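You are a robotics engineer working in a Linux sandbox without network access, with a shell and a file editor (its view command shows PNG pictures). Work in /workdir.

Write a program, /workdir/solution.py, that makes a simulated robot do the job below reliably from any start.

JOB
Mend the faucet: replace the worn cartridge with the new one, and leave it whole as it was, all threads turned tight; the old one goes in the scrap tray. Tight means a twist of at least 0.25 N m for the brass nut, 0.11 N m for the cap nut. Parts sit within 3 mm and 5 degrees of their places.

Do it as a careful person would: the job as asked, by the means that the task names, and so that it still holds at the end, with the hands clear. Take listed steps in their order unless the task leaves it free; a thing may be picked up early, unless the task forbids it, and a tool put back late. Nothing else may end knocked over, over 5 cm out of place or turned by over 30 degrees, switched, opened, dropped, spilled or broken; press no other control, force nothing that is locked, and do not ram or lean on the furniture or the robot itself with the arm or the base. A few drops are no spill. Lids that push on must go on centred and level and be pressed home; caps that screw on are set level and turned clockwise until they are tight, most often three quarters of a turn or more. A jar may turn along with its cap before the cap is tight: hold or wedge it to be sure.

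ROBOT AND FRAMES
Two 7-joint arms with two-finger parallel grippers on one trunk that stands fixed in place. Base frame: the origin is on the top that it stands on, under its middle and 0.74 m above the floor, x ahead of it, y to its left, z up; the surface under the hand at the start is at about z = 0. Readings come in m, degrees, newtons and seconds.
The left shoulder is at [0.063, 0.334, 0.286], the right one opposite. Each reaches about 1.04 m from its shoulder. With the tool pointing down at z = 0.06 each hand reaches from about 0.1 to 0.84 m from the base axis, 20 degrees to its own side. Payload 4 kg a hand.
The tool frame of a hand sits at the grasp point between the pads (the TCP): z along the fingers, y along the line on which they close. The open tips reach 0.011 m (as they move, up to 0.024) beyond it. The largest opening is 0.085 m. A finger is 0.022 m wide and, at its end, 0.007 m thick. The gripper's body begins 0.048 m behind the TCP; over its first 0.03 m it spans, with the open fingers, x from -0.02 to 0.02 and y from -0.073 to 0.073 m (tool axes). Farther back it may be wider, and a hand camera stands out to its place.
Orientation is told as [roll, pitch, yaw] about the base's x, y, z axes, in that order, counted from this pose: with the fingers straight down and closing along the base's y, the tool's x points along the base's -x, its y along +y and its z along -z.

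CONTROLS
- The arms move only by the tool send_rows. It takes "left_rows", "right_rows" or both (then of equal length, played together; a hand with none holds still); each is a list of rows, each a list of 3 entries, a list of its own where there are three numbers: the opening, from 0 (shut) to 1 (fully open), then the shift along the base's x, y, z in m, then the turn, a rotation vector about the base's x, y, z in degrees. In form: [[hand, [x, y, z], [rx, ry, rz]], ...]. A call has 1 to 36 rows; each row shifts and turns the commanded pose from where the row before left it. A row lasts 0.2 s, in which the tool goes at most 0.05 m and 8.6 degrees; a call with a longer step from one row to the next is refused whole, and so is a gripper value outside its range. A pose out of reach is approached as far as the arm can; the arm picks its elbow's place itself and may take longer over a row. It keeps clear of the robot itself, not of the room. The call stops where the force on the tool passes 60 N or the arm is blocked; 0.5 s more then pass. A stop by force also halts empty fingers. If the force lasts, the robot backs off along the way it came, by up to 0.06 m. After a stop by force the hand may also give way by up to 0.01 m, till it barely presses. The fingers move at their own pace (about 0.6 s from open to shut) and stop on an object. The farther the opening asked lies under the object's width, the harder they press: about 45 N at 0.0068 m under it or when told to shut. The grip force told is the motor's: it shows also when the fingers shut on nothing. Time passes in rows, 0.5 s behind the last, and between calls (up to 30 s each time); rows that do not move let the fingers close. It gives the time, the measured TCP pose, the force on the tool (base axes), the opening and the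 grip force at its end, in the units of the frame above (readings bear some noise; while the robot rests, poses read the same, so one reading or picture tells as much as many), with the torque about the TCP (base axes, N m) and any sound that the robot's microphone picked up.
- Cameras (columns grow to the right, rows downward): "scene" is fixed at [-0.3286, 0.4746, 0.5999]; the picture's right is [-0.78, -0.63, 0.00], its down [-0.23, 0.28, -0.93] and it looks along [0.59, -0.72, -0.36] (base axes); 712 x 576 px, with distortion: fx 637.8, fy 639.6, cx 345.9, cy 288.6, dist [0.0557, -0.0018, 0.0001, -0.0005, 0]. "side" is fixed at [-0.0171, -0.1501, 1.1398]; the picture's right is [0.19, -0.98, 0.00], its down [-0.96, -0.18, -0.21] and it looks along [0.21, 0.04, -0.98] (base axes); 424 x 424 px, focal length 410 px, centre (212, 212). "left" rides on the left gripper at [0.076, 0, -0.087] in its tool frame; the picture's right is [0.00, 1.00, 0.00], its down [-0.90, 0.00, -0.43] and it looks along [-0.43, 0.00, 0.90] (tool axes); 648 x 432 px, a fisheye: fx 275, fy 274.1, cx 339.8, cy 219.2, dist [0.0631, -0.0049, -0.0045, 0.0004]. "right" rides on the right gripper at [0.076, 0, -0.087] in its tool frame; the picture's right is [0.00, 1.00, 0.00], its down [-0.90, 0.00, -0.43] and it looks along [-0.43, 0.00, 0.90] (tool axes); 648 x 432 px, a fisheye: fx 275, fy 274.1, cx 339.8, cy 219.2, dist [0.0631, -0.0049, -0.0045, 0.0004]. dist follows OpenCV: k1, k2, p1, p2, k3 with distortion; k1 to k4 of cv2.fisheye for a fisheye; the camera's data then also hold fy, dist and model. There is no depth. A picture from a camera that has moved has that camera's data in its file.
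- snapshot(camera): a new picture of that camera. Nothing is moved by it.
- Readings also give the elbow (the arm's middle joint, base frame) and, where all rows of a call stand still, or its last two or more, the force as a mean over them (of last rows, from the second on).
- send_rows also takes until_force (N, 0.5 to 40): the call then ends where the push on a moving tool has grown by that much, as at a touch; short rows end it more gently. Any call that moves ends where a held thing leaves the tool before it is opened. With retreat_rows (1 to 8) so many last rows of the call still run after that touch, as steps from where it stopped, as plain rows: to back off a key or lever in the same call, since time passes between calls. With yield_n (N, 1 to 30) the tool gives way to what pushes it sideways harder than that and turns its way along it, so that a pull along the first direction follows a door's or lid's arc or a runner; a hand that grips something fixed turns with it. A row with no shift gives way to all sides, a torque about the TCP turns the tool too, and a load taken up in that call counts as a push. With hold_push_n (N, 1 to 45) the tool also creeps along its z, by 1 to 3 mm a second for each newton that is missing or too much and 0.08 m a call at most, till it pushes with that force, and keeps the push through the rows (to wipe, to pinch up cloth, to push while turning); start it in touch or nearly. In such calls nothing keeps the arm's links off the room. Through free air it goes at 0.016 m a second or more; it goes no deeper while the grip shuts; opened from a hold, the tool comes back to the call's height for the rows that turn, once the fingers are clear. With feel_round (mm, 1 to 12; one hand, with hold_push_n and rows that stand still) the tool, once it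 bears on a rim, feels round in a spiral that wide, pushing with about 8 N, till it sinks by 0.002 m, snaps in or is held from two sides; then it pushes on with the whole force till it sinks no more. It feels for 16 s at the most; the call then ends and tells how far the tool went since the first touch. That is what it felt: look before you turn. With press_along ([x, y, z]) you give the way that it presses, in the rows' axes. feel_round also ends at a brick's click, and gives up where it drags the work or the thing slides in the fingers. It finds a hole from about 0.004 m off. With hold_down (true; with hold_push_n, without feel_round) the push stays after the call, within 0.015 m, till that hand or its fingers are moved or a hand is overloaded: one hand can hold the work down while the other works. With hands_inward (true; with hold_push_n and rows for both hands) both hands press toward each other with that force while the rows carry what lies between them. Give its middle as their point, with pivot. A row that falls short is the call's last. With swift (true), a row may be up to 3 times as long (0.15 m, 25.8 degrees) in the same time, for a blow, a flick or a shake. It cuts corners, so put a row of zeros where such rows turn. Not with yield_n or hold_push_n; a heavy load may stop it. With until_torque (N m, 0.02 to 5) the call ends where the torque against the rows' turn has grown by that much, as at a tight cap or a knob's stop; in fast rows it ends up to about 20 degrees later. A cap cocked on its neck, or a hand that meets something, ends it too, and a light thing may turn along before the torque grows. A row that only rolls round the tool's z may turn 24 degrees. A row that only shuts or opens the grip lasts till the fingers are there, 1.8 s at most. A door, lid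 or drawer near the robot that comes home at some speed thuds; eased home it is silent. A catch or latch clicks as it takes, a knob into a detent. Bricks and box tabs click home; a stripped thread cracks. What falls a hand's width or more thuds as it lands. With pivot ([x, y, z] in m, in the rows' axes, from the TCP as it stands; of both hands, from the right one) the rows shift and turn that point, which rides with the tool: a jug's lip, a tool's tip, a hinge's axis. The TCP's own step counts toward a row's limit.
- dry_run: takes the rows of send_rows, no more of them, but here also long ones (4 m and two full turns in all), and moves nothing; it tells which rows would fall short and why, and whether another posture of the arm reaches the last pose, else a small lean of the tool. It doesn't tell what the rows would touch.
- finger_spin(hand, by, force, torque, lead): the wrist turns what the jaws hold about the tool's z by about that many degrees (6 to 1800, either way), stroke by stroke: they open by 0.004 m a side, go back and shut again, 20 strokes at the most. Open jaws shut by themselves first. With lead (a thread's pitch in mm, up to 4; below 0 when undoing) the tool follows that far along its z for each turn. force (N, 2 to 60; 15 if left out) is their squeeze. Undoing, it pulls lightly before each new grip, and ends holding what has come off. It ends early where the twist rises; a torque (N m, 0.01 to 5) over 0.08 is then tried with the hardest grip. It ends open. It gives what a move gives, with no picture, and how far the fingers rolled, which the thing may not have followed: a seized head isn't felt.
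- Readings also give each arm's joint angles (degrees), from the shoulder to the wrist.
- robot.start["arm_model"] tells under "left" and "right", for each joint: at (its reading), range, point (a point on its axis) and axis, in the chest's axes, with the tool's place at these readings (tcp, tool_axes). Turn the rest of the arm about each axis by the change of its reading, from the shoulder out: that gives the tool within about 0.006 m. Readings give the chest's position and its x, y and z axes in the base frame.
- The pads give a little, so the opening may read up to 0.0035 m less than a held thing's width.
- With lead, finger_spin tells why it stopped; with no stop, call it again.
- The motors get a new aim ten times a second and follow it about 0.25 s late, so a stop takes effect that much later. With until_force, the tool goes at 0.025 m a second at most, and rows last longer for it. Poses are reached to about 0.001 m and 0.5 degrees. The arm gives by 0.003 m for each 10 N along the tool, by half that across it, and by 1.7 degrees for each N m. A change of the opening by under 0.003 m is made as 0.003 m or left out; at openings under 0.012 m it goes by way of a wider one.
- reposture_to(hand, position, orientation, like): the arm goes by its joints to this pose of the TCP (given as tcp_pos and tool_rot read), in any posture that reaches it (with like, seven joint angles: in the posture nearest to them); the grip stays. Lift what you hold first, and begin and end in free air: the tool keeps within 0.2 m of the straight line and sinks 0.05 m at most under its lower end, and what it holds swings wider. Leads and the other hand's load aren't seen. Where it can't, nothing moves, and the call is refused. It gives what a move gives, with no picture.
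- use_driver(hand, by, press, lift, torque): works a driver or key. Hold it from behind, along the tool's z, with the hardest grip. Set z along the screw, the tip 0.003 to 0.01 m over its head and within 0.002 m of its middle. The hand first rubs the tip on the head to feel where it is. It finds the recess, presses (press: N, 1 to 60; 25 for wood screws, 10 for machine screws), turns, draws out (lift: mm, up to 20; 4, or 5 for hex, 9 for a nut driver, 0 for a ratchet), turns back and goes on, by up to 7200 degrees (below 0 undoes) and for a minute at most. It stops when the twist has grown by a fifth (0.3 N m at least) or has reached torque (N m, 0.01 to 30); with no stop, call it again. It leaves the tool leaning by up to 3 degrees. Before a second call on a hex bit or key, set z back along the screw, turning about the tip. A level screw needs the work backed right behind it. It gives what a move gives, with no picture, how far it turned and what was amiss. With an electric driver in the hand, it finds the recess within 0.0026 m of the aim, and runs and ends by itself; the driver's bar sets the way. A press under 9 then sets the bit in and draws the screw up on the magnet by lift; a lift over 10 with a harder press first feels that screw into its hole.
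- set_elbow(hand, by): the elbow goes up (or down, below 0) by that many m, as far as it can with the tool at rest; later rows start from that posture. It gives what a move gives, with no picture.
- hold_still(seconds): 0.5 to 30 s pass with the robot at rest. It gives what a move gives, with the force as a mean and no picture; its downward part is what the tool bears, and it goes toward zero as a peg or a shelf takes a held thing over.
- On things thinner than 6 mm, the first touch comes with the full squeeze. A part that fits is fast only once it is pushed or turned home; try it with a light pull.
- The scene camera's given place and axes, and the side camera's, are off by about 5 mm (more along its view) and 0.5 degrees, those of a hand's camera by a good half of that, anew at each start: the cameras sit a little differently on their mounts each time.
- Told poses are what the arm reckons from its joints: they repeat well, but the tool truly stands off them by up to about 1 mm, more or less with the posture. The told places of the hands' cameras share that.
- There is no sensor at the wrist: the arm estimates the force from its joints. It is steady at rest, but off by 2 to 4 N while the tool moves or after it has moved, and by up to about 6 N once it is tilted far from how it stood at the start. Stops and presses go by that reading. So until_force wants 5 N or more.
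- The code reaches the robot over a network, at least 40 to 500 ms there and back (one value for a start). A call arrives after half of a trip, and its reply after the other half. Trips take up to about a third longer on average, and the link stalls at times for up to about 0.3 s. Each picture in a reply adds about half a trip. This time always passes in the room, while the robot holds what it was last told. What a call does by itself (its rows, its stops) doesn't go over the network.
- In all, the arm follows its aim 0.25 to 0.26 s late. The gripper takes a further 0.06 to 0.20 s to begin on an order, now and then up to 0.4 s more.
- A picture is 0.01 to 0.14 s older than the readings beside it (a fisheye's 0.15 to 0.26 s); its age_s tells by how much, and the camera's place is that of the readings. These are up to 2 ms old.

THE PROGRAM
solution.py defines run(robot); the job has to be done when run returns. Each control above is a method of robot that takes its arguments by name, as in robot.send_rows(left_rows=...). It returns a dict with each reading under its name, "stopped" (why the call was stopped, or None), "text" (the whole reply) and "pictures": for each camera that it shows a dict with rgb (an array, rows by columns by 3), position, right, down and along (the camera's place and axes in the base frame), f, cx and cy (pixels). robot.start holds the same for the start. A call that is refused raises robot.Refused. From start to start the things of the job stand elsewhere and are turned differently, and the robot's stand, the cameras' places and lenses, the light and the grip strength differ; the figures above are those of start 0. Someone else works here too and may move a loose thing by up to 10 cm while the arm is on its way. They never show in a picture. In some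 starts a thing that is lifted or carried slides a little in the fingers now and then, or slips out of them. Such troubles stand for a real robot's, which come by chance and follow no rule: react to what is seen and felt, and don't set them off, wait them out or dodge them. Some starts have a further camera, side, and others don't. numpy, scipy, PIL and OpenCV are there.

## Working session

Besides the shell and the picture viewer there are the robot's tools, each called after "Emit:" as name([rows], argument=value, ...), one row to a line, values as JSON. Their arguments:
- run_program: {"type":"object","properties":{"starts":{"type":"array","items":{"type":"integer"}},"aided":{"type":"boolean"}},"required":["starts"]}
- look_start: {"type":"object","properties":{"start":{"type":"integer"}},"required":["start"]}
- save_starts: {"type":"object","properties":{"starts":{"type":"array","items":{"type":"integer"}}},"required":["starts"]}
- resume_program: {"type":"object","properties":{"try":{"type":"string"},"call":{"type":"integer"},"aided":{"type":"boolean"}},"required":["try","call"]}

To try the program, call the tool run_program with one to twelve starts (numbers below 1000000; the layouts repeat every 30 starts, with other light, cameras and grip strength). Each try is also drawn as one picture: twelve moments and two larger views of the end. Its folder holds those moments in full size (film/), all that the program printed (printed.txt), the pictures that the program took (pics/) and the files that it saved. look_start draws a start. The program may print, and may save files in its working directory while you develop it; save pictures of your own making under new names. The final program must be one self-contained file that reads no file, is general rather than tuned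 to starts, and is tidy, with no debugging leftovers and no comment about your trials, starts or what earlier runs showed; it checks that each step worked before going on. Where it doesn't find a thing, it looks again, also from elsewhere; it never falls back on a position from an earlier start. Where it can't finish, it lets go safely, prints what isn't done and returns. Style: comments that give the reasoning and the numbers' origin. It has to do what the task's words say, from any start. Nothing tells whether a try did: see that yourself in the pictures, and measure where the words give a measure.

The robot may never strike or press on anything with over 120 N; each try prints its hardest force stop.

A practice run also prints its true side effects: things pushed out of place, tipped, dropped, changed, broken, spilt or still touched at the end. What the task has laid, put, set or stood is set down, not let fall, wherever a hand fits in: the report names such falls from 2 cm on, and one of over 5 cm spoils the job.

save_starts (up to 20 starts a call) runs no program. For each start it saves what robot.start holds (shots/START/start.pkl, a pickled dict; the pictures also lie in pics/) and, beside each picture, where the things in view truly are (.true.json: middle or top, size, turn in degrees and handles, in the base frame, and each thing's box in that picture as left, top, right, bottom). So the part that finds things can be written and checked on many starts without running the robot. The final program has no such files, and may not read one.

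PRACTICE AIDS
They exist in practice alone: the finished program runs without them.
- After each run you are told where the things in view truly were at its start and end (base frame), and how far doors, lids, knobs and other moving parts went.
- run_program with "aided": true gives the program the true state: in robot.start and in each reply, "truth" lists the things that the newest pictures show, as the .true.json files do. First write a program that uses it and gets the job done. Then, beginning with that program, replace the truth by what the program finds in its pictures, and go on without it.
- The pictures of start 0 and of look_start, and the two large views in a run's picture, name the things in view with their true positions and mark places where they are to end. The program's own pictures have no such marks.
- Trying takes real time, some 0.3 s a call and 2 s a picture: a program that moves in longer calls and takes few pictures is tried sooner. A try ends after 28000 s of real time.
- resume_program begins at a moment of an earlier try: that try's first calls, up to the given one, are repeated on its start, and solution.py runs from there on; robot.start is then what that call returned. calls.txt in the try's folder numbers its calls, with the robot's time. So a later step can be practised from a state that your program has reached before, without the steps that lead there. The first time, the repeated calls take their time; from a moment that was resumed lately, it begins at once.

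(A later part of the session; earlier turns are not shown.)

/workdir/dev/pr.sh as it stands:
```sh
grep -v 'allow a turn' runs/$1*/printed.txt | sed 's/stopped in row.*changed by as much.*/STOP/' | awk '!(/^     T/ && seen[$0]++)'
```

```bash
cd /workdir; ls runs; for r in 009 010; do sh dev/pr.sh $r | cut -c1-150 | grep -v 'T new\|T worn'; done
```

```text
003_start7
004_start7
005_start7
006_start7
007_start7
008_start7
009_start2
009_start7
runs/009_start2/printed.txt:wall Mon Dec 28 17:36:03 2026
runs/009_start2/printed.txt: t 2.8 p [0.3505, 0.299, 0.4402] r [0.0, 0.0, 0.0] F [-0.2, -0.3, 1.6] T [0.07, -0.18, 0.06] op 0.0851 g 0.1 j7 173.4 
runs/009_start2/printed.txt:rep t 8.2 p [0.3248, -0.1005, 0.2997] r [-0.2, -0.1, -89.9] F [0.9, 0.9, -0.1] T [-0.16, 0.19, -0.02] op 0.0851 g 0.1 j7 4
runs/009_start2/printed.txt: t 9.3 p [0.3257, -0.0992, 0.2148] r [0.3, 0.0, -89.9] F [2.0, 0.7, 1.1] T [-0.4, 0.34, -0.05] op 0.0401 g 0.0 j7 47.9 
runs/009_start2/printed.txt: t 10.1 p [0.3254, -0.1, 0.2149] r [-0.1, 0.3, -89.9] F [1.7, 0.7, 1.2] T [-0.35, 0.31, -0.09] op 0.0401 g 0.1 j7 48.7 
runs/009_start2/printed.txt:roll t 13.0 p [0.3251, -0.1004, 0.2142] r [0.0, 0.0, 119.5] F [0.6, 1.4, 0.2] T [-0.35, 0.09, -0.07] op 0.0401 g 0.0 j7 -5
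runs/009_start2/printed.txt:stroke t 18.1 p [0.3241, -0.1, 0.2153] r [-0.1, -0.2, 60.2] F [-3.8, 3.7, -1.1] T [-0.19, 0.39, -0.13] op 0.0268 g 29.7 j7
runs/009_start2/printed.txt:stroke t 28.4 p [0.3243, -0.0994, 0.2175] r [0.1, -0.4, 60.2] F [-3.9, 4.6, 0.4] T [-0.2, 0.25, 0.02] op 0.0268 g 29.9 j7 
runs/009_start2/printed.txt:stroke t 38.4 p [0.3246, -0.0987, 0.2184] r [-0.1, -0.5, 60.0] F [0.7, 7.6, 0.1] T [-0.11, 0.2, -0.09] op 0.0268 g 29.9 j7
runs/009_start2/printed.txt:stroke t 48.8 p [0.325, -0.0999, 0.2212] r [0.0, -0.4, 60.2] F [-4.1, 2.2, 1.3] T [-0.29, -0.02, 0.02] op 0.0268 g 29.8 j7
runs/009_start2/printed.txt:pull t 49.6 p [0.3252, -0.1007, 0.2236] r [0.0, -0.3, 59.9] F [-0.8, 1.2, 1.0] T [-0.14, -0.18, -0.02] op 0.0268 g 30.0 j7
runs/009_start2/printed.txt:     T trim dome [0.325, -0.1, 0.145] [0.055, 0.055, 0.032] -90.0 0 [0.129, 0.161]
runs/009_start2/printed.txt:     T faucet lever [0.325, -0.062, 0.176] [0.115, 0.04, 0.026] -90.0 0 [0.163, 0.189]
runs/009_start2/printed.txt:     T cap nut [0.326, -0.101, 0.204] [0.027, 0.027, 0.015] 21.0 0 [0.197, 0.212]
runs/009_start2/printed.txt: t 50.5 p [0.3241, -0.1001, 0.2494] r [-0.1, 0.0, 59.8] F [-1.1, 1.1, -0.2] T [-0.3, -0.07, -0.2] op 0.0268 g 29.5 j7 138.
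runs/009_start2/printed.txt:roll t 53.1 p [0.3242, -0.0988, 0.2494] r [-0.1, 0.1, -90.0] F [1.9, 0.1, -0.2] T [-0.27, 0.2, -0.08] op 0.0268 g 30.0 j7 
runs/009_start2/printed.txt: t 53.9 p [0.3242, -0.0988, 0.2494] r [-0.1, 0.1, -90.0] F [1.4, 0.0, 0.0] T [-0.27, 0.12, -0.06] op 0.0268 g 29.7 j7 47.3
runs/009_start2/printed.txt: t 55.6 p [0.2503, 0.0498, 0.2503] r [-0.2, 0.1, -90.0] F [1.2, -0.8, 0.3] T [-0.1, 0.14, 0.0] op 0.0268 g 29.3 j7 21.6 
runs/009_start2/printed.txt: t 57.4 p [0.2498, 0.0503, 0.0529] r [1.2, -0.2, -90.2] F [-5.4, -11.3, 46.9] T [-0.44, -0.3, -0.07] op 0.0264 g 29.7 j7 1
runs/009_start2/printed.txt: t 58.5 p [0.2494, 0.0506, 0.0529] r [1.4, -0.3, -90.2] F [-0.9, -1.5, 3.9] T [-0.05, -0.06, -0.08] op 0.0264 g 29.7 j7 14
runs/009_start2/printed.txt:grip t 59.5 p [0.2494, 0.0505, 0.0526] r [1.4, -0.3, -90.1] F [-0.3, -0.1, 0.3] T [-0.11, -0.03, -0.05] op 0.0435 g 0.1 j7
runs/009_start2/printed.txt: t 61.1 p [0.2503, 0.0501, 0.2509] r [0.0, 0.0, -90.2] F [1.3, 2.7, -0.8] T [-0.57, 0.13, -0.14] op 0.0435 g 0.0 j7 21.3 
runs/009_start2/printed.txt: t 62.8 p [0.3248, -0.1, 0.2493] r [0.0, 0.0, -90.2] F [2.6, 0.0, -0.8] T [-0.2, 0.41, -0.02] op 0.0564 g 0.1 j7 46.8 
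runs/009_start2/printed.txt: t 63.8 p [0.3244, -0.0994, 0.1885] r [0.0, 0.0, -89.7] F [0.5, -0.3, 0.2] T [-0.1, 0.04, -0.05] op 0.0564 g 0.0 j7 46.0 
runs/009_start2/printed.txt: t 64.6 p [0.3254, -0.1006, 0.1881] r [0.0, 0.1, -89.7] F [0.6, 0.0, 0.0] T [-0.17, 0.09, -0.08] op 0.0564 g 0.0 j7 46.2 
runs/009_start2/printed.txt:grip t 65.6 p [0.3249, -0.1006, 0.1881] r [-0.1, 0.1, -90.2] F [-1.6, 0.0, 1.2] T [-0.18, 0.07, -0.06] op 0.0401 g 31.1 j7
runs/009_start2/printed.txt:pull t 66.3 p [0.3249, -0.1006, 0.1881] r [-0.1, 0.1, -90.2] F [-2.2, 1.2, 0.1] T [-0.15, 0.04, -0.06] op 0.0401 g 30.7 j7
runs/009_start2/printed.txt:pull t 67.1 p [0.3249, -0.1006, 0.1881] r [-0.1, 0.1, -90.2] F [-1.9, 1.7, -2.3] T [-0.16, 0.01, -0.08] op 0.0401 g 30.8 j
runs/009_start2/printed.txt:pull t 67.9 p [0.3249, -0.1006, 0.1881] r [-0.1, 0.1, -90.2] F [-1.4, 2.0, -4.7] T [-0.12, 0.0, -0.07] op 0.0401 g 31.0 j7
runs/009_start2/printed.txt:pull t 68.7 p [0.3249, -0.1006, 0.1881] r [-0.1, 0.1, -90.2] F [-1.0, 2.5, -6.8] T [-0.14, -0.02, -0.08] op 0.0401 g 31.0 
runs/009_start2/printed.txt:pull t 69.5 p [0.3249, -0.1006, 0.1881] r [-0.1, 0.1, -90.2] F [-0.5, 2.7, -9.3] T [-0.1, -0.02, -0.07] op 0.0401 g 30.8 j
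runs/009_start2/printed.txt:pull t 70.3 p [0.3249, -0.1006, 0.1881] r [-0.1, 0.1, -90.2] F [0.0, 3.2, -11.5] T [-0.07, -0.05, -0.06] op 0.0401 g 30.6 
runs/009_start2/printed.txt:pull t 71.1 p [0.3254, -0.1007, 0.1949] r [0.0, 0.1, -90.3] F [-1.1, -0.4, -0.7] T [-0.05, 0.0, -0.14] op 0.0401 g 30.7 j7
runs/009_start2/printed.txt:     | heard: pop
runs/009_start2/printed.txt: t 71.8 p [0.3254, -0.1004, 0.1959] r [-0.1, 0.0, -89.7] F [-1.1, -1.6, -1.4] T [-0.2, 0.02, -0.16] op 0.0401 g 30.8 j7 46
runs/009_start2/printed.txt: t 73.3 p [0.3251, -0.1004, 0.192] r [0.0, 0.0, -89.7] F [-0.6, -2.1, 0.0] T [-0.09, 0.19, -0.01] op 0.0401 g 30.5 j7 46.1
runs/009_start2/printed.txt:     T trim dome [0.325, -0.1, 0.145] [0.055, 0.055, 0.032] -90.0 0 [0.129, 0.161]
runs/009_start2/printed.txt:     T faucet lever [0.325, -0.062, 0.18] [0.115, 0.04, 0.026] -89.0 0 [0.167, 0.193]
runs/009_start2/printed.txt:     T cap nut [0.15, -0.074, 0.014] [0.027, 0.027, 0.015] -132.0 90 [-0.004, 0.031]
runs/009_start2/printed.txt:press t 74.2 p [0.3251, -0.1001, 0.1906] r [-0.1, -0.1, -89.7] F [-0.4, -4.0, 0.1] T [-0.05, 0.21, 0.01] op 0.0401 g 30.9 
runs/009_start2/printed.txt:press t 75.0 p [0.3249, -0.1001, 0.1892] r [-0.1, 0.0, -89.7] F [-1.4, -3.7, 1.6] T [-0.15, 0.19, 0.01] op 0.0401 g 30.2 j
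runs/009_start2/printed.txt:press t 75.8 p [0.3249, -0.1001, 0.1891] r [0.0, 0.0, -89.7] F [-2.1, -4.4, 5.1] T [-0.17, 0.21, 0.01] op 0.0401 g 30.7 j7
runs/009_start2/printed.txt:press t 76.5 p [0.3249, -0.1001, 0.1891] r [0.0, 0.0, -89.7] F [-2.5, -4.8, 7.3] T [-0.2, 0.25, 0.01] op 0.0401 g 31.1 j7 
runs/009_start2/printed.txt:press t 77.3 p [0.3249, -0.1001, 0.189] r [0.0, 0.0, -89.7] F [-3.4, -5.6, 12.1] T [-0.22, 0.28, 0.01] op 0.0401 g 30.5 j7
runs/009_start2/printed.txt:press t 78.1 p [0.3249, -0.1001, 0.189] r [0.0, 0.0, -89.7] F [-3.8, -5.9, 14.1] T [-0.26, 0.3, 0.01] op 0.0401 g 31.0 j7 
runs/009_start2/printed.txt:press t 78.9 p [0.3249, -0.1, 0.1888] r [0.0, 0.0, -89.7] F [-4.6, -6.7, 18.6] T [-0.25, 0.31, 0.01] op 0.0401 g 30.9 j7 4
runs/009_start2/printed.txt:press t 79.7 p [0.3249, -0.1, 0.1881] r [0.1, 0.2, -89.7] F [-3.8, -4.3, 18.2] T [-0.25, 0.3, 0.05] op 0.0401 g 30.3 j7 46
runs/009_start2/printed.txt:press t 80.5 p [0.3249, -0.0997, 0.1866] r [0.1, 0.2, -89.7] F [-4.3, -4.9, 17.6] T [-0.17, 0.21, 0.03] op 0.0401 g 31.0 j
runs/009_start2/printed.txt:press t 81.2 p [0.325, -0.0996, 0.1853] r [0.2, 0.2, -89.7] F [-3.9, -5.0, 18.0] T [-0.16, 0.3, 0.03] op 0.0401 g 30.9 j7 
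runs/009_start2/printed.txt:press t 82.0 p [0.3251, -0.0991, 0.1833] r [0.2, 0.2, -89.7] F [-4.1, -4.5, 17.1] T [-0.09, 0.27, 0.02] op 0.0401 g 30.1 j
runs/009_start2/printed.txt:press t 82.8 p [0.325, -0.0991, 0.1832] r [0.0, 0.2, -89.7] F [-3.3, -3.8, 19.5] T [-0.11, 0.41, 0.06] op 0.0401 g 31.0 j7
runs/009_start2/printed.txt:     T trim dome [0.325, -0.1, 0.145] [0.055, 0.055, 0.032] -90.0 0 [0.129, 0.161]
runs/009_start2/printed.txt:     T faucet lever [0.325, -0.062, 0.177] [0.115, 0.04, 0.026] -90.0 0 [0.164, 0.19]
runs/009_start2/printed.txt:     T cap nut [0.15, -0.074, 0.014] [0.027, 0.027, 0.015] -132.0 90 [-0.004, 0.031]
runs/009_start2/printed.txt: t 83.7 p [0.3251, -0.0991, 0.1832] r [0.0, 0.0, -90.0] F [-3.3, -1.1, 8.2] T [0.02, 0.16, 0.06] op 0.0401 g 31.2 j7 45.4 
runs/009_start2/printed.txt:pull t 84.5 p [0.3251, -0.0991, 0.1832] r [0.0, 0.0, -90.1] F [-1.3, -1.3, 5.8] T [0.01, 0.15, 0.04] op 0.0401 g 30.8 j7 4
runs/009_start2/printed.txt:pull t 85.3 p [0.3251, -0.0991, 0.1832] r [0.0, -0.1, -90.1] F [-0.5, -0.8, 3.6] T [0.01, 0.17, 0.05] op 0.0401 g 30.5 j7 
runs/009_start2/printed.txt:pull t 86.1 p [0.325, -0.0994, 0.1833] r [-0.1, -0.1, -90.1] F [0.2, 0.0, 1.8] T [-0.02, 0.18, 0.05] op 0.0401 g 30.2 j7 4
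runs/009_start2/printed.txt:pull t 86.9 p [0.325, -0.0998, 0.1836] r [-0.1, -0.1, -90.2] F [0.9, 1.3, -0.1] T [0.01, 0.18, 0.03] op 0.0401 g 31.1 j7 4
runs/009_start2/printed.txt:pull t 87.7 p [0.3249, -0.0998, 0.1836] r [-0.1, -0.1, -90.2] F [1.0, 1.6, -0.1] T [0.02, 0.18, 0.04] op 0.0401 g 30.6 j7 
runs/009_start2/printed.txt:pull t 88.4 p [0.3248, -0.0998, 0.1837] r [-0.1, -0.1, -90.1] F [1.8, 2.4, -2.2] T [0.02, 0.19, 0.04] op 0.0401 g 30.6 j7 
runs/009_start2/printed.txt:pull t 89.2 p [0.325, -0.0997, 0.1847] r [-0.2, -0.1, -90.1] F [0.2, 3.7, -2.7] T [-0.07, 0.17, 0.02] op 0.0401 g 30.3 j7 
runs/009_start2/printed.txt:pull t 90.0 p [0.3245, -0.0998, 0.186] r [-0.1, -0.1, -90.1] F [1.0, 2.9, -3.0] T [-0.08, 0.11, -0.03] op 0.0401 g 30.7 j7
runs/009_start2/printed.txt: t 92.0 p [0.3253, -0.1002, 0.2511] r [-0.1, -0.2, -90.2] F [-0.9, -0.7, -1.4] T [-0.09, -0.11, -0.12] op 0.0401 g 31.0 j7
runs/009_start2/printed.txt: t 92.8 p [0.3253, -0.1006, 0.2489] r [-0.2, -0.3, -90.2] F [-1.1, -0.6, -0.7] T [-0.1, -0.16, -0.06] op 0.0401 g 31.1 j7 
runs/009_start2/printed.txt: t 94.3 p [0.1691, -0.0505, 0.251] r [0.3, 0.1, -89.7] F [1.9, 0.3, 0.1] T [-0.18, 0.21, -0.01] op 0.0401 g 30.2 j7 19.7 
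runs/009_start2/printed.txt: t 96.1 p [0.1713, -0.05, 0.0329] r [0.0, -0.2, -90.2] F [2.2, 1.2, 0.0] T [-0.3, 0.39, 0.02] op 0.0401 g 30.5 j7 0.4 
runs/009_start2/printed.txt: t 97.9 p [0.1703, -0.0488, 0.0224] r [0.1, 0.2, -89.8] F [0.4, -1.2, 1.5] T [-0.13, 0.1, 0.04] op 0.0401 g 31.0 j7 -0.3 S
runs/009_start2/printed.txt:grip t 99.1 p [0.1702, -0.0489, 0.0223] r [0.1, 0.2, -89.8] F [0.4, -1.2, 1.3] T [-0.09, 0.09, 0.05] op 0.056 g 0.1 j7 -0.
runs/009_start2/printed.txt: t 100.9 p [0.1692, -0.0507, 0.2509] r [-0.2, 0.2, -90.2] F [0.6, 0.0, -1.2] T [-0.22, 0.0, -0.23] op 0.056 g 0.1 j7 19.6 
runs/009_start2/printed.txt: t 102.6 p [0.3264, -0.1004, 0.2494] r [0.0, 0.0, -90.2] F [-0.1, 1.4, -0.1] T [-0.37, -0.08, -0.05] op 0.0699 g 0.1 j7 45
runs/009_start2/printed.txt: t 103.8 p [0.3241, -0.0992, 0.1526] r [-0.1, -0.4, -89.7] F [1.9, 1.3, 1.8] T [-0.36, 0.39, -0.03] op 0.0699 g 0.1 j7 41.
runs/009_start2/printed.txt: t 104.6 p [0.3255, -0.1001, 0.1528] r [0.2, 0.1, -90.2] F [3.0, 1.0, 1.1] T [-0.38, 0.57, -0.09] op 0.0699 g 0.1 j7 41.7 
runs/009_start2/printed.txt:grip t 106.3 p [0.3249, -0.1001, 0.1529] r [0.0, 0.1, -90.2] F [0.8, 2.6, 1.7] T [-0.37, 0.53, -0.16] op 0.0547 g 31.2 j7 
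runs/009_start2/printed.txt:pull t 107.1 p [0.3249, -0.1001, 0.1529] r [0.0, 0.1, -90.2] F [1.3, 3.0, 1.2] T [-0.35, 0.52, -0.18] op 0.0547 g 31.0 j7 
runs/009_start2/printed.txt:pull t 107.8 p [0.3249, -0.1001, 0.1529] r [0.0, 0.1, -90.2] F [1.7, 3.4, -1.3] T [-0.34, 0.48, -0.17] op 0.0547 g 30.5 j7
runs/009_start2/printed.txt:pull t 108.6 p [0.3249, -0.1001, 0.1529] r [0.0, 0.1, -90.2] F [2.3, 3.8, -3.6] T [-0.33, 0.49, -0.17] op 0.0547 g 30.7 j7
runs/009_start2/printed.txt:pull t 109.4 p [0.3253, -0.1008, 0.157] r [-0.1, 0.1, -90.2] F [2.2, 2.4, 0.2] T [-0.55, 0.52, -0.02] op 0.0547 g 30.2 j7 
runs/009_start2/printed.txt:     | heard: pop
runs/009_start2/printed.txt: t 110.2 p [0.3251, -0.0994, 0.1612] r [0.0, 0.1, -90.2] F [2.0, 1.3, 0.8] T [-0.34, 0.31, -0.09] op 0.0547 g 30.9 j7 42.2
runs/009_start2/printed.txt: t 111.7 p [0.3251, -0.0998, 0.1541] r [0.0, 0.1, -89.7] F [0.6, 1.2, 1.1] T [-0.35, 0.23, -0.06] op 0.0547 g 31.2 j7 42.4
runs/009_start2/printed.txt:     T brass nut [0.325, -0.1, 0.139] [0.048, 0.048, 0.018] -90.0 0 [0.13, 0.148]
runs/009_start2/printed.txt:     T trim dome [0.325, -0.1, 0.146] [0.055, 0.055, 0.032] -89.0 0 [0.13, 0.162]
runs/009_start2/printed.txt:     T faucet lever [0.17, -0.01, 0.01] [0.115, 0.04, 0.026] -89.0 11 [-0.014, 0.033]
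runs/009_start2/printed.txt:     T cap nut [0.143, -0.082, 0.014] [0.027, 0.027, 0.015] -134.0 90 [-0.003, 0.03]
runs/009_start2/printed.txt:grip t 113.0 p [0.3251, -0.0998, 0.1541] r [0.0, 0.1, -89.7] F [0.9, 1.5, 0.5] T [-0.35, 0.24, -0.06] op 0.0709 g 0.1 j7 4
runs/009_start2/printed.txt: t 113.8 p [0.3252, -0.1001, 0.1906] r [0.5, -0.1, -90.2] F [-0.3, 0.8, -0.5] T [-0.26, 0.14, -0.14] op 0.0709 g 0.1 j7 42
runs/009_start2/printed.txt:grip t 115.0 p [0.3249, -0.1002, 0.1903] r [0.4, -0.1, -90.2] F [-0.1, 1.8, -0.1] T [-0.37, 0.15, -0.06] op 0.0283 g 0.0 j
runs/009_start2/printed.txt: t 116.3 p [0.3245, -0.1002, 0.1856] r [-0.1, 0.1, -90.2] F [0.7, 0.9, 1.1] T [-0.25, 0.2, 0.0] op 0.0283 g 0.1 j7 43.3 ST
runs/009_start2/printed.txt:press t 117.1 p [0.3246, -0.1002, 0.1856] r [0.0, 0.1, -90.2] F [0.4, 0.5, 4.6] T [-0.29, 0.26, 0.0] op 0.0283 g 0.0 j7 43
runs/009_start2/printed.txt:press t 117.9 p [0.3247, -0.1001, 0.1855] r [0.0, 0.1, -90.2] F [-0.4, -0.1, 7.1] T [-0.3, 0.26, 0.02] op 0.0283 g 0.6 j7 
runs/009_start2/printed.txt:press t 118.7 p [0.3248, -0.1001, 0.1855] r [0.0, 0.0, -90.2] F [-0.8, -0.6, 9.5] T [-0.32, 0.27, 0.0] op 0.0289 g 0.3 j7 
runs/009_start2/printed.txt:press t 120.0 p [0.3256, -0.0998, 0.1849] r [0.1, 0.0, -89.7] F [-0.5, -1.2, 13.7] T [-0.34, 0.17, -0.04] op 0.0304 g 1.0 
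runs/009_start2/printed.txt:press t 120.8 p [0.3254, -0.0997, 0.1854] r [0.1, 0.0, -89.7] F [-1.9, -2.2, 16.3] T [-0.27, 0.35, -0.05] op 0.0256 g 3.7 
runs/009_start2/printed.txt:press t 121.6 p [0.3249, -0.1, 0.1843] r [0.0, 0.0, -89.7] F [-2.1, -1.9, 18.5] T [-0.33, 0.39, 0.02] op 0.0253 g 3.3 j7 4
runs/009_start2/printed.txt:     | heard: snap
runs/009_start2/printed.txt:     T brass nut [0.325, -0.1, 0.139] [0.048, 0.048, 0.018] -90.0 0 [0.13, 0.148]
runs/009_start2/printed.txt:     T trim dome [0.325, -0.1, 0.145] [0.055, 0.055, 0.032] -89.0 0 [0.129, 0.161]
runs/009_start2/printed.txt:     T faucet lever [0.17, -0.01, 0.01] [0.115, 0.04, 0.026] -89.0 11 [-0.014, 0.033]
runs/009_start2/printed.txt:     T cap nut [0.143, -0.082, 0.014] [0.027, 0.027, 0.015] -134.0 90 [-0.003, 0.03]
runs/009_start2/printed.txt: t 122.7 p [0.3252, -0.1002, 0.1865] r [-0.1, 0.0, -90.0] F [0.9, 0.0, -1.2] T [-0.04, 0.05, -0.08] op 0.0276 g 0.1 j7 43.
runs/009_start2/printed.txt:grip t 124.1 p [0.3251, -0.1003, 0.1864] r [-0.1, 0.0, -90.0] F [0.8, 0.1, -1.1] T [-0.03, 0.03, -0.08] op 0.0699 g 0.1 j7
runs/009_start2/printed.txt: t 124.9 p [0.3243, -0.0999, 0.1527] r [-0.2, -0.1, -90.0] F [1.8, -0.2, 1.7] T [-0.06, 0.31, -0.06] op 0.0699 g 0.0 j7 41
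runs/009_start2/printed.txt:grip t 126.6 p [0.3248, -0.1003, 0.1532] r [-0.3, -0.1, -90.0] F [0.7, -2.3, 1.6] T [-0.05, 0.28, -0.09] op 0.0547 g 30.7 
runs/009_start2/printed.txt:pull t 127.4 p [0.3248, -0.1003, 0.1532] r [-0.3, -0.1, -90.0] F [1.1, -2.5, 0.9] T [-0.03, 0.31, -0.1] op 0.0547 g 30.9 j
runs/009_start2/printed.txt:pull t 128.2 p [0.3248, -0.1003, 0.1532] r [-0.4, -0.1, -90.0] F [1.6, -2.5, -1.8] T [-0.05, 0.33, -0.08] op 0.0547 g 30.2
< truncated lines 116-170 >
....046 g 27.0 j7 
runs/009_start2/printed.txt:step t 179.7 p [0.3253, -0.0989, 0.1526] r [0.0, 0.2, -107.5] F [0.5, 1.2, 0.5] T [-0.35, -0.02, 0.57] op 0.0467 g 28.5 j7
runs/009_start2/printed.txt:step t 180.4 p [0.3253, -0.099, 0.1527] r [0.0, 0.1, -110.6] F [2.2, -0.1, 0.3] T [-0.09, 0.2, 0.63] op 0.0471 g 29.6 j7 8
runs/009_start2/printed.txt:step t 181.2 p [0.3254, -0.0991, 0.1527] r [0.0, 0.3, -113.8] F [1.8, 1.2, 0.0] T [-0.01, 0.03, 0.45] op 0.0471 g 30.2 j7 
runs/009_start2/printed.txt:     T brass nut [0.325, -0.1, 0.139] [0.048, 0.048, 0.018] -89.0 0 [0.13, 0.148]
runs/009_start2/printed.txt:     T trim dome [0.201, -0.148, 0.016] [0.055, 0.055, 0.032] -89.0 0 [0.0, 0.032]
runs/009_start2/printed.txt:     T faucet lever [0.17, -0.01, 0.01] [0.115, 0.04, 0.026] -89.0 11 [-0.014, 0.033]
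runs/009_start2/printed.txt:     T cap nut [0.143, -0.082, 0.014] [0.027, 0.027, 0.015] -134.0 90 [-0.003, 0.03]
runs/009_start2/printed.txt:step t 182.2 p [0.3252, -0.0994, 0.1526] r [0.0, 0.2, -116.8] F [-0.8, -0.5, 0.0] T [-0.28, -0.34, 0.42] op 0.0477 g 30.9 
runs/009_start2/printed.txt:step t 182.9 p [0.3253, -0.0993, 0.1526] r [0.0, 0.2, -120.0] F [0.4, -0.2, 0.4] T [-0.28, -0.07, 0.37] op 0.0477 g 31.3 j
runs/009_start2/printed.txt:step t 184.5 p [0.3254, -0.0992, 0.1527] r [0.0, 0.2, -123.6] F [3.1, 0.3, 1.0] T [-0.26, 0.48, -0.08] op 0.0471 g 30.6 j7
runs/009_start2/printed.txt:step t 185.3 p [0.3255, -0.0991, 0.1529] r [-0.1, 0.2, -126.2] F [1.0, 1.3, 0.9] T [-0.48, 0.15, 0.18] op 0.0471 g 30.5 j7
runs/009_start2/printed.txt:step t 186.1 p [0.3256, -0.0991, 0.1531] r [-0.1, 0.2, -129.7] F [1.1, 1.4, 1.6] T [-0.46, 0.04, 0.0] op 0.0467 g 29.2 j7 
runs/009_start2/printed.txt:step t 186.8 p [0.3254, -0.0994, 0.1533] r [-0.1, 0.2, -132.8] F [0.2, 1.4, 1.0] T [-0.61, -0.26, 0.03] op 0.0464 g 27.2 j
runs/009_start2/printed.txt:step t 187.6 p [0.3257, -0.0991, 0.1534] r [-0.2, 0.2, -134.7] F [2.9, 0.5, 0.8] T [-0.11, 0.42, 0.57] op 0.046 g 27.0 j7 
runs/009_start2/printed.txt:step t 189.2 p [0.3253, -0.0996, 0.1534] r [0.0, 0.3, -137.9] F [0.9, 0.5, 1.3] T [-0.39, 0.04, 0.75] op 0.0464 g 28.2 j7 
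runs/009_start2/printed.txt:step t 189.9 p [0.3257, -0.0992, 0.1533] r [0.0, 0.4, -140.7] F [3.0, 0.3, 0.6] T [-0.23, 0.37, 0.58] op 0.0467 g 29.2 j7 
runs/009_start2/printed.txt:     T brass nut [0.325, -0.1, 0.139] [0.048, 0.048, 0.018] -90.0 0 [0.13, 0.148]
runs/009_start2/printed.txt:     T trim dome [0.201, -0.148, 0.016] [0.055, 0.055, 0.032] -89.0 0 [0.0, 0.032]
runs/009_start2/printed.txt:     T faucet lever [0.17, -0.01, 0.01] [0.115, 0.04, 0.026] -89.0 11 [-0.014, 0.033]
runs/009_start2/printed.txt:     T cap nut [0.143, -0.082, 0.014] [0.027, 0.027, 0.015] -134.0 90 [-0.003, 0.03]
runs/009_start2/printed.txt:grip t 191.1 p [0.3255, -0.0994, 0.1534] r [-0.1, 0.4, -142.0] F [1.6, 1.4, 0.3] T [-0.33, 0.28, -0.18] op 0.064 g 0.0 j7 
runs/009_start2/printed.txt:wall Mon Dec 28 17:45:08 2026
runs/009_start7/printed.txt:wall Mon Dec 28 17:36:18 2026
runs/009_start7/printed.txt: t 3.0 p [0.3502, 0.2998, 0.4405] r [0.0, -0.1, 0.0] F [0.3, 2.7, -3.0] T [-0.31, -0.12, 0.07] op 0.0852 g 0.1 j7 174.4 
runs/009_start7/printed.txt:rep t 8.0 p [0.3253, -0.1004, 0.2997] r [0.0, 0.1, -90.0] F [-0.5, -0.5, 0.7] T [-0.03, -0.21, 0.08] op 0.0852 g 0.0 j7 48
runs/009_start7/printed.txt: t 9.8 p [0.3242, -0.1002, 0.2148] r [-0.1, -0.1, -90.0] F [0.6, -0.4, 0.4] T [0.04, -0.07, -0.13] op 0.0396 g 0.1 j7 47.7
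runs/009_start7/printed.txt: t 10.6 p [0.3252, -0.0997, 0.2147] r [-0.1, -0.1, -90.0] F [0.0, -0.5, 0.3] T [0.18, -0.14, 0.01] op 0.0396 g 0.1 j7 47.8
runs/009_start7/printed.txt:grip t 11.6 p [0.3248, -0.0997, 0.2147] r [-0.2, -0.1, -90.0] F [-1.2, -0.6, 0.7] T [0.14, -0.07, 0.0] op 0.0269 g 47.0 j7
runs/009_start7/printed.txt:roll t 13.2 p [0.3247, -0.0998, 0.2148] r [-0.1, 0.1, -29.8] F [-2.8, 0.0, -0.1] T [-0.32, 0.14, -0.16] op 0.0269 g 47.2 j
runs/009_start7/printed.txt:     T trim dome [0.325, -0.1, 0.145] [0.055, 0.055, 0.032] -90.0 0 [0.129, 0.161]
runs/009_start7/printed.txt:     T faucet lever [0.325, -0.062, 0.176] [0.115, 0.04, 0.026] -90.0 0 [0.163, 0.189]
runs/009_start7/printed.txt:     T cap nut [0.325, -0.1, 0.197] [0.027, 0.027, 0.015] -30.0 0 [0.189, 0.205]
runs/009_start7/printed.txt:spin t 27.3 p [0.3247, -0.0998, 0.215] r [-0.2, 0.1, -49.1] F [0.8, -0.7, -1.1] T [0.09, 0.26, -0.19] op 0.0405 g 0.0 j7 7
runs/009_start7/printed.txt:     | fingers rolled: 49.0
runs/009_start7/printed.txt:     | strokes: 2
runs/009_start7/printed.txt:     | stopped: the twist at the wrist rose to the torque asked for
runs/009_start7/printed.txt:     T trim dome [0.325, -0.1, 0.145] [0.055, 0.055, 0.032] -90.0 0 [0.129, 0.161]
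runs/009_start7/printed.txt:     T faucet lever [0.325, -0.062, 0.176] [0.115, 0.04, 0.026] -90.0 0 [0.163, 0.189]
runs/009_start7/printed.txt:     T cap nut [0.325, -0.1, 0.197] [0.027, 0.027, 0.015] -89.0 0 [0.189, 0.204]
runs/009_start7/printed.txt:spin t 39.2 p [0.3248, -0.0998, 0.215] r [-0.2, 0.1, -53.4] F [0.0, -0.6, -2.2] T [-0.05, 0.0, -0.03] op 0.0396 g 0.0 j7 7
runs/009_start7/printed.txt:     | fingers rolled: 2.0
runs/009_start7/printed.txt:     | strokes: 2
runs/009_start7/printed.txt:     | stopped: the twist at the wrist rose to the torque asked for
runs/009_start7/printed.txt:     T trim dome [0.325, -0.1, 0.145] [0.055, 0.055, 0.032] -90.0 0 [0.129, 0.161]
runs/009_start7/printed.txt:     T faucet lever [0.325, -0.062, 0.176] [0.115, 0.04, 0.026] -90.0 0 [0.163, 0.189]
runs/009_start7/printed.txt:     T cap nut [0.325, -0.1, 0.197] [0.027, 0.027, 0.015] -88.0 0 [0.189, 0.204]
runs/009_start7/printed.txt:grip t 40.4 p [0.3248, -0.0998, 0.2151] r [-0.2, 0.1, -53.4] F [0.0, -0.5, -1.9] T [-0.05, 0.01, -0.03] op 0.0269 g 46.3 j
runs/009_start7/printed.txt:roll t 41.5 p [0.3247, -0.1, 0.2153] r [-0.3, -0.1, -13.4] F [-0.5, 1.0, -0.8] T [-0.26, 0.09, -0.03] op 0.0269 g 46.9 j7 
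runs/009_start7/printed.txt:     T trim dome [0.325, -0.1, 0.145] [0.055, 0.055, 0.032] -90.0 0 [0.129, 0.161]
runs/009_start7/printed.txt:     T faucet lever [0.325, -0.062, 0.176] [0.115, 0.04, 0.026] -90.0 0 [0.163, 0.189]
runs/009_start7/printed.txt:     T cap nut [0.325, -0.1, 0.197] [0.027, 0.027, 0.015] -48.0 0 [0.189, 0.204]
runs/009_start7/printed.txt:step t 42.8 p [0.3248, -0.1, 0.2153] r [-0.4, 0.0, -16.6] F [0.2, -0.3, -0.4] T [-0.02, -0.17, -0.09] op 0.0269 g 47.1 j7 
runs/009_start7/printed.txt:step t 43.6 p [0.3248, -0.1, 0.2153] r [-0.4, 0.1, -19.6] F [0.6, -0.5, -1.1] T [0.0, -0.03, -0.2] op 0.0269 g 46.5 j7 88.
runs/009_start7/printed.txt:step t 44.4 p [0.3248, -0.1, 0.2153] r [-0.4, 0.1, -22.3] F [-0.3, 0.3, -0.2] T [-0.09, -0.13, -0.08] op 0.0269 g 46.9 j7 
runs/009_start7/printed.txt:step t 45.2 p [0.3248, -0.0999, 0.2153] r [-0.4, 0.1, -25.5] F [0.5, 0.6, -0.7] T [-0.07, 0.0, -0.07] op 0.0269 g 46.7 j7 
runs/009_start7/printed.txt:step t 46.0 p [0.3248, -0.0999, 0.2153] r [-0.4, 0.1, -28.3] F [-0.7, -0.1, -1.3] T [-0.03, -0.07, -0.02] op 0.0269 g 46.5
runs/009_start7/printed.txt:step t 46.9 p [0.3248, -0.0999, 0.2153] r [-0.4, 0.0, -31.3] F [0.3, -0.3, -1.0] T [0.02, -0.09, 0.07] op 0.0269 g 46.5 j7
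runs/009_start7/printed.txt:step t 47.7 p [0.3248, -0.0999, 0.2153] r [-0.4, 0.0, -34.4] F [0.6, 0.2, -0.2] T [-0.17, 0.03, -0.08] op 0.0269 g 46.7 j7
runs/009_start7/printed.txt:step t 48.5 p [0.3248, -0.0999, 0.2152] r [-0.4, 0.0, -37.4] F [0.3, 1.0, -0.5] T [-0.32, -0.15, 0.0] op 0.0269 g 46.7 j7 
runs/009_start7/printed.txt:step t 49.4 p [0.3249, -0.0999, 0.2152] r [-0.4, 0.0, -40.3] F [-0.4, 0.8, -0.9] T [-0.18, -0.12, 0.19] op 0.0269 g 46.6 j
runs/009_start7/printed.txt:     T trim dome [0.325, -0.1, 0.145] [0.055, 0.055, 0.032] -90.0 0 [0.129, 0.161]
runs/009_start7/printed.txt:     T faucet lever [0.325, -0.062, 0.176] [0.115, 0.04, 0.026] -90.0 0 [0.163, 0.189]
runs/009_start7/printed.txt:     T cap nut [0.325, -0.1, 0.197] [0.027, 0.027, 0.015] -75.0 0 [0.189, 0.204]
runs/009_start7/printed.txt:step t 50.4 p [0.3249, -0.0999, 0.2152] r [-0.4, 0.0, -43.1] F [1.0, -0.2, -0.7] T [0.05, -0.06, 0.14] op 0.0269 g 46.6 j7
runs/009_start7/printed.txt:step t 51.2 p [0.3249, -0.0999, 0.2152] r [-0.4, 0.0, -46.2] F [1.1, -0.4, -0.8] T [-0.07, 0.0, -0.05] op 0.0269 g 46.8 j7
runs/009_start7/printed.txt:step t 52.1 p [0.3249, -0.0999, 0.2152] r [-0.4, 0.0, -49.1] F [-1.3, -0.1, -1.0] T [-0.19, -0.3, 0.12] op 0.0269 g 46.8 j
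runs/009_start7/printed.txt:step t 52.9 p [0.3249, -0.0999, 0.2152] r [-0.4, 0.0, -52.1] F [-1.2, 0.2, -0.7] T [-0.09, -0.23, 0.05] op 0.0269 g 46.9 j
runs/009_start7/printed.txt:step t 53.7 p [0.3249, -0.0999, 0.2152] r [-0.4, 0.0, -55.1] F [-0.3, -0.5, -1.5] T [-0.07, -0.2, 0.0] op 0.0269 g 47.1 j7
runs/009_start7/printed.txt:step t 54.5 p [0.3248, -0.0997, 0.2152] r [-0.4, 0.1, -57.6] F [-0.9, 0.3, -1.6] T [0.0, -0.3, 0.62] op 0.0269 g 46.8 j7 5
runs/009_start7/printed.txt:step t 55.3 p [0.3251, -0.1003, 0.2152] r [-0.4, 0.2, -60.7] F [0.4, 0.4, -0.4] T [0.02, 0.1, 0.5] op 0.0269 g 47.0 j7 56.
runs/009_start7/printed.txt:step t 56.2 p [0.325, -0.1003, 0.2151] r [-0.2, 0.2, -64.0] F [0.3, -0.5, 0.5] T [-0.11, -0.31, 0.44] op 0.0269 g 46.5 j7 
runs/009_start7/printed.txt:step t 57.0 p [0.325, -0.1003, 0.2151] r [-0.2, 0.2, -67.1] F [0.8, 0.1, -0.7] T [-0.14, -0.04, 0.23] op 0.0269 g 46.7 j7 
runs/009_start7/printed.txt:     T trim dome [0.325, -0.1, 0.145] [0.055, 0.055, 0.032] -90.0 0 [0.129, 0.161]
runs/009_start7/printed.txt:     T faucet lever [0.325, -0.062, 0.176] [0.115, 0.04, 0.026] -90.0 0 [0.163, 0.189]
runs/009_start7/printed.txt:     T cap nut [0.325, -0.1, 0.197] [0.027, 0.027, 0.015] -90.0 0 [0.189, 0.204]
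runs/009_start7/printed.txt:step t 58.0 p [0.325, -0.1001, 0.2151] r [-0.3, 0.1, -69.9] F [-0.4, -0.7, 0.4] T [0.02, -0.13, 0.18] op 0.0264 g 46.7 j7 
runs/009_start7/printed.txt:step t 58.8 p [0.3249, -0.1, 0.2151] r [-0.3, 0.2, -72.9] F [0.0, -0.3, -1.1] T [0.0, 0.01, 0.22] op 0.0264 g 46.7 j7 46.4
runs/009_start7/printed.txt:step t 59.6 p [0.3249, -0.0998, 0.2151] r [-0.3, 0.3, -75.6] F [-0.6, 2.6, -1.1] T [-0.16, -0.01, 0.48] op 0.026 g 46.6 j7
runs/009_start7/printed.txt:step t 60.5 p [0.325, -0.1003, 0.2151] r [-0.3, 0.4, -78.3] F [-0.8, 0.8, -0.7] T [-0.2, -0.13, 0.41] op 0.0264 g 47.1 j7 
runs/009_start7/printed.txt:step t 61.3 p [0.3249, -0.0999, 0.2151] r [-0.2, 0.1, -81.2] F [-0.2, -0.7, -0.4] T [0.07, -0.21, 0.46] op 0.0264 g 47.1 j
runs/009_start7/printed.txt:step t 62.1 p [0.3249, -0.1002, 0.215] r [-0.2, 0.0, -84.3] F [-0.4, -0.8, -0.8] T [0.02, 0.05, 0.56] op 0.0269 g 46.4 j7 
runs/009_start7/printed.txt:step t 62.9 p [0.3249, -0.0997, 0.215] r [-0.2, 0.1, -87.6] F [-1.0, 1.2, -0.4] T [-0.13, -0.27, 0.43] op 0.0269 g 46.3 j7
runs/009_start7/printed.txt:step t 63.8 p [0.325, -0.1004, 0.215] r [-0.3, 0.2, -90.6] F [-1.0, 0.5, -0.8] T [-0.36, -0.24, 0.3] op 0.0269 g 47.1 j7 3
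runs/009_start7/printed.txt:step t 64.6 p [0.325, -0.1002, 0.215] r [-0.4, 0.2, -93.8] F [-0.7, 1.0, -0.6] T [-0.35, -0.07, 0.19] op 0.0269 g 46.7 j7 
runs/009_start7/printed.txt:     T trim dome [0.325, -0.1, 0.145] [0.055, 0.055, 0.032] -90.0 0 [0.129, 0.161]
runs/009_start7/printed.txt:     T faucet lever [0.325, -0.062, 0.176] [0.115, 0.04, 0.026] -90.0 0 [0.163, 0.189]
runs/009_start7/printed.txt:     T cap nut [0.325, -0.1, 0.197] [0.027, 0.027, 0.015] -90.0 0 [0.189, 0.204]
runs/009_start7/printed.txt:step t 65.7 p [0.3249, -0.1001, 0.2149] r [-0.1, 0.0, -96.9] F [-1.5, 1.5, -0.5] T [-0.22, -0.08, 0.23] op 0.0269 g 46.3 j
runs/009_start7/printed.txt:step t 66.5 p [0.3249, -0.1001, 0.2149] r [-0.2, 0.0, -100.0] F [0.5, 0.4, -1.3] T [-0.18, 0.09, 0.15] op 0.0264 g 46.6 j7
runs/009_start7/printed.txt:step t 67.3 p [0.3249, -0.1001, 0.2149] r [-0.2, 0.0, -102.8] F [-1.0, 0.4, -1.4] T [0.22, -0.25, 0.23] op 0.0264 g 46.6 j
runs/009_start7/printed.txt:step t 68.2 p [0.3249, -0.1, 0.2149] r [-0.2, 0.0, -105.8] F [-1.1, 0.2, -1.1] T [0.0, -0.18, 0.43] op 0.026 g 46.7 j7 17.
runs/009_start7/printed.txt:step t 69.0 p [0.3251, -0.0996, 0.2149] r [-0.2, 0.0, -108.2] F [0.7, 0.7, -0.6] T [-0.15, -0.13, 0.52] op 0.0264 g 46.8 j
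runs/009_start7/printed.txt:step t 69.8 p [0.3249, -0.1002, 0.2148] r [-0.2, 0.0, -111.3] F [-0.7, -0.6, -0.3] T [0.07, -0.15, 0.57] op 0.0264 g 46.5 
runs/009_start7/printed.txt:step t 70.6 p [0.325, -0.1, 0.2148] r [-0.2, 0.0, -114.4] F [-0.5, 0.0, 0.0] T [-0.1, -0.31, 0.33] op 0.0269 g 46.6 j7 10.
runs/009_start7/printed.txt:step t 71.4 p [0.3251, -0.0998, 0.2148] r [-0.2, 0.0, -117.5] F [0.0, 0.3, -0.3] T [-0.26, -0.07, 0.56] op 0.0269 g 47.0 j
runs/009_start7/printed.txt:step t 72.2 p [0.3251, -0.0997, 0.2146] r [-0.2, 0.1, -120.6] F [-0.5, 1.7, -1.2] T [-0.08, -0.1, 0.39] op 0.0269 g 46.9 j
runs/009_start7/printed.txt:     T trim dome [0.325, -0.1, 0.145] [0.055, 0.055, 0.032] -90.0 0 [0.129, 0.161]
runs/009_start7/printed.txt:     T faucet lever [0.325, -0.062, 0.176] [0.115, 0.04, 0.026] -90.0 0 [0.163, 0.189]
runs/009_start7/printed.txt:     T cap nut [0.325, -0.1, 0.197] [0.027, 0.027, 0.015] -90.0 0 [0.189, 0.204]
runs/009_start7/printed.txt:step t 74.0 p [0.325, -0.0999, 0.2146] r [-0.3, 0.1, -123.9] F [0.0, 1.0, -2.0] T [-0.3, -0.06, 0.17] op 0.0269 g 46.7 j7 
runs/009_start7/printed.txt:step t 74.9 p [0.3249, -0.1, 0.2147] r [-0.2, 0.1, -126.9] F [-0.9, 0.5, -1.3] T [-0.13, -0.13, 0.18] op 0.0269 g 46.7 j7 
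runs/009_start7/printed.txt:step t 75.7 p [0.3249, -0.1, 0.2147] r [-0.2, 0.1, -129.9] F [-0.4, 0.5, -0.4] T [-0.15, -0.14, 0.24] op 0.0264 g 46.1 j7 
runs/009_start7/printed.txt:step t 76.5 p [0.3249, -0.0999, 0.2148] r [-0.2, 0.1, -133.1] F [0.4, 0.2, -0.4] T [-0.08, -0.06, 0.42] op 0.0264 g 46.8 j
runs/009_start7/printed.txt:step t 77.3 p [0.3249, -0.0999, 0.2148] r [-0.2, 0.1, -135.6] F [0.2, 0.1, -0.1] T [-0.15, 0.01, 0.41] op 0.026 g 46.9 j7 
runs/009_start7/printed.txt:step t 78.1 p [0.3251, -0.0998, 0.2148] r [-0.2, 0.1, -138.3] F [-0.2, -0.2, -1.1] T [-0.03, -0.28, 0.64] op 0.0264 g 46.3
runs/009_start7/printed.txt:step t 79.0 p [0.3252, -0.0997, 0.2149] r [-0.1, 0.2, -141.1] F [0.0, 0.3, -1.2] T [-0.16, -0.26, 0.66] op 0.0264 g 46.2 j
runs/009_start7/printed.txt:step t 79.8 p [0.3253, -0.0997, 0.2149] r [-0.2, 0.2, -144.6] F [0.5, 0.2, -1.8] T [-0.03, -0.19, 0.68] op 0.0269 g 47.0 j
runs/009_start7/printed.txt:step t 80.6 p [0.3253, -0.0997, 0.2149] r [-0.2, 0.3, -147.5] F [-0.1, -0.3, -1.8] T [-0.04, -0.16, 0.54] op 0.0269 g 46.8
runs/009_start7/printed.txt:     T trim dome [0.325, -0.1, 0.145] [0.055, 0.055, 0.032] -90.0 0 [0.129, 0.161]
runs/009_start7/printed.txt:     T faucet lever [0.325, -0.062, 0.176] [0.115, 0.04, 0.026] -90.0 0 [0.163, 0.189]
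runs/009_start7/printed.txt:     T cap nut [0.325, -0.1, 0.197] [0.027, 0.027, 0.015] -91.0 0 [0.189, 0.204]
runs/009_start7/printed.txt:grip t 83.0 p [0.3252, -0.0997, 0.2147] r [-0.2, 0.2, -148.6] F [-0.1, 0.7, 0.1] T [-0.02, -0.02, -0.21] op 0.0396 g 0.1 j
runs/009_start7/printed.txt:wall Mon Dec 28 17:40:00 2026grep: runs/010*/printed.txt: No such file or directory
```

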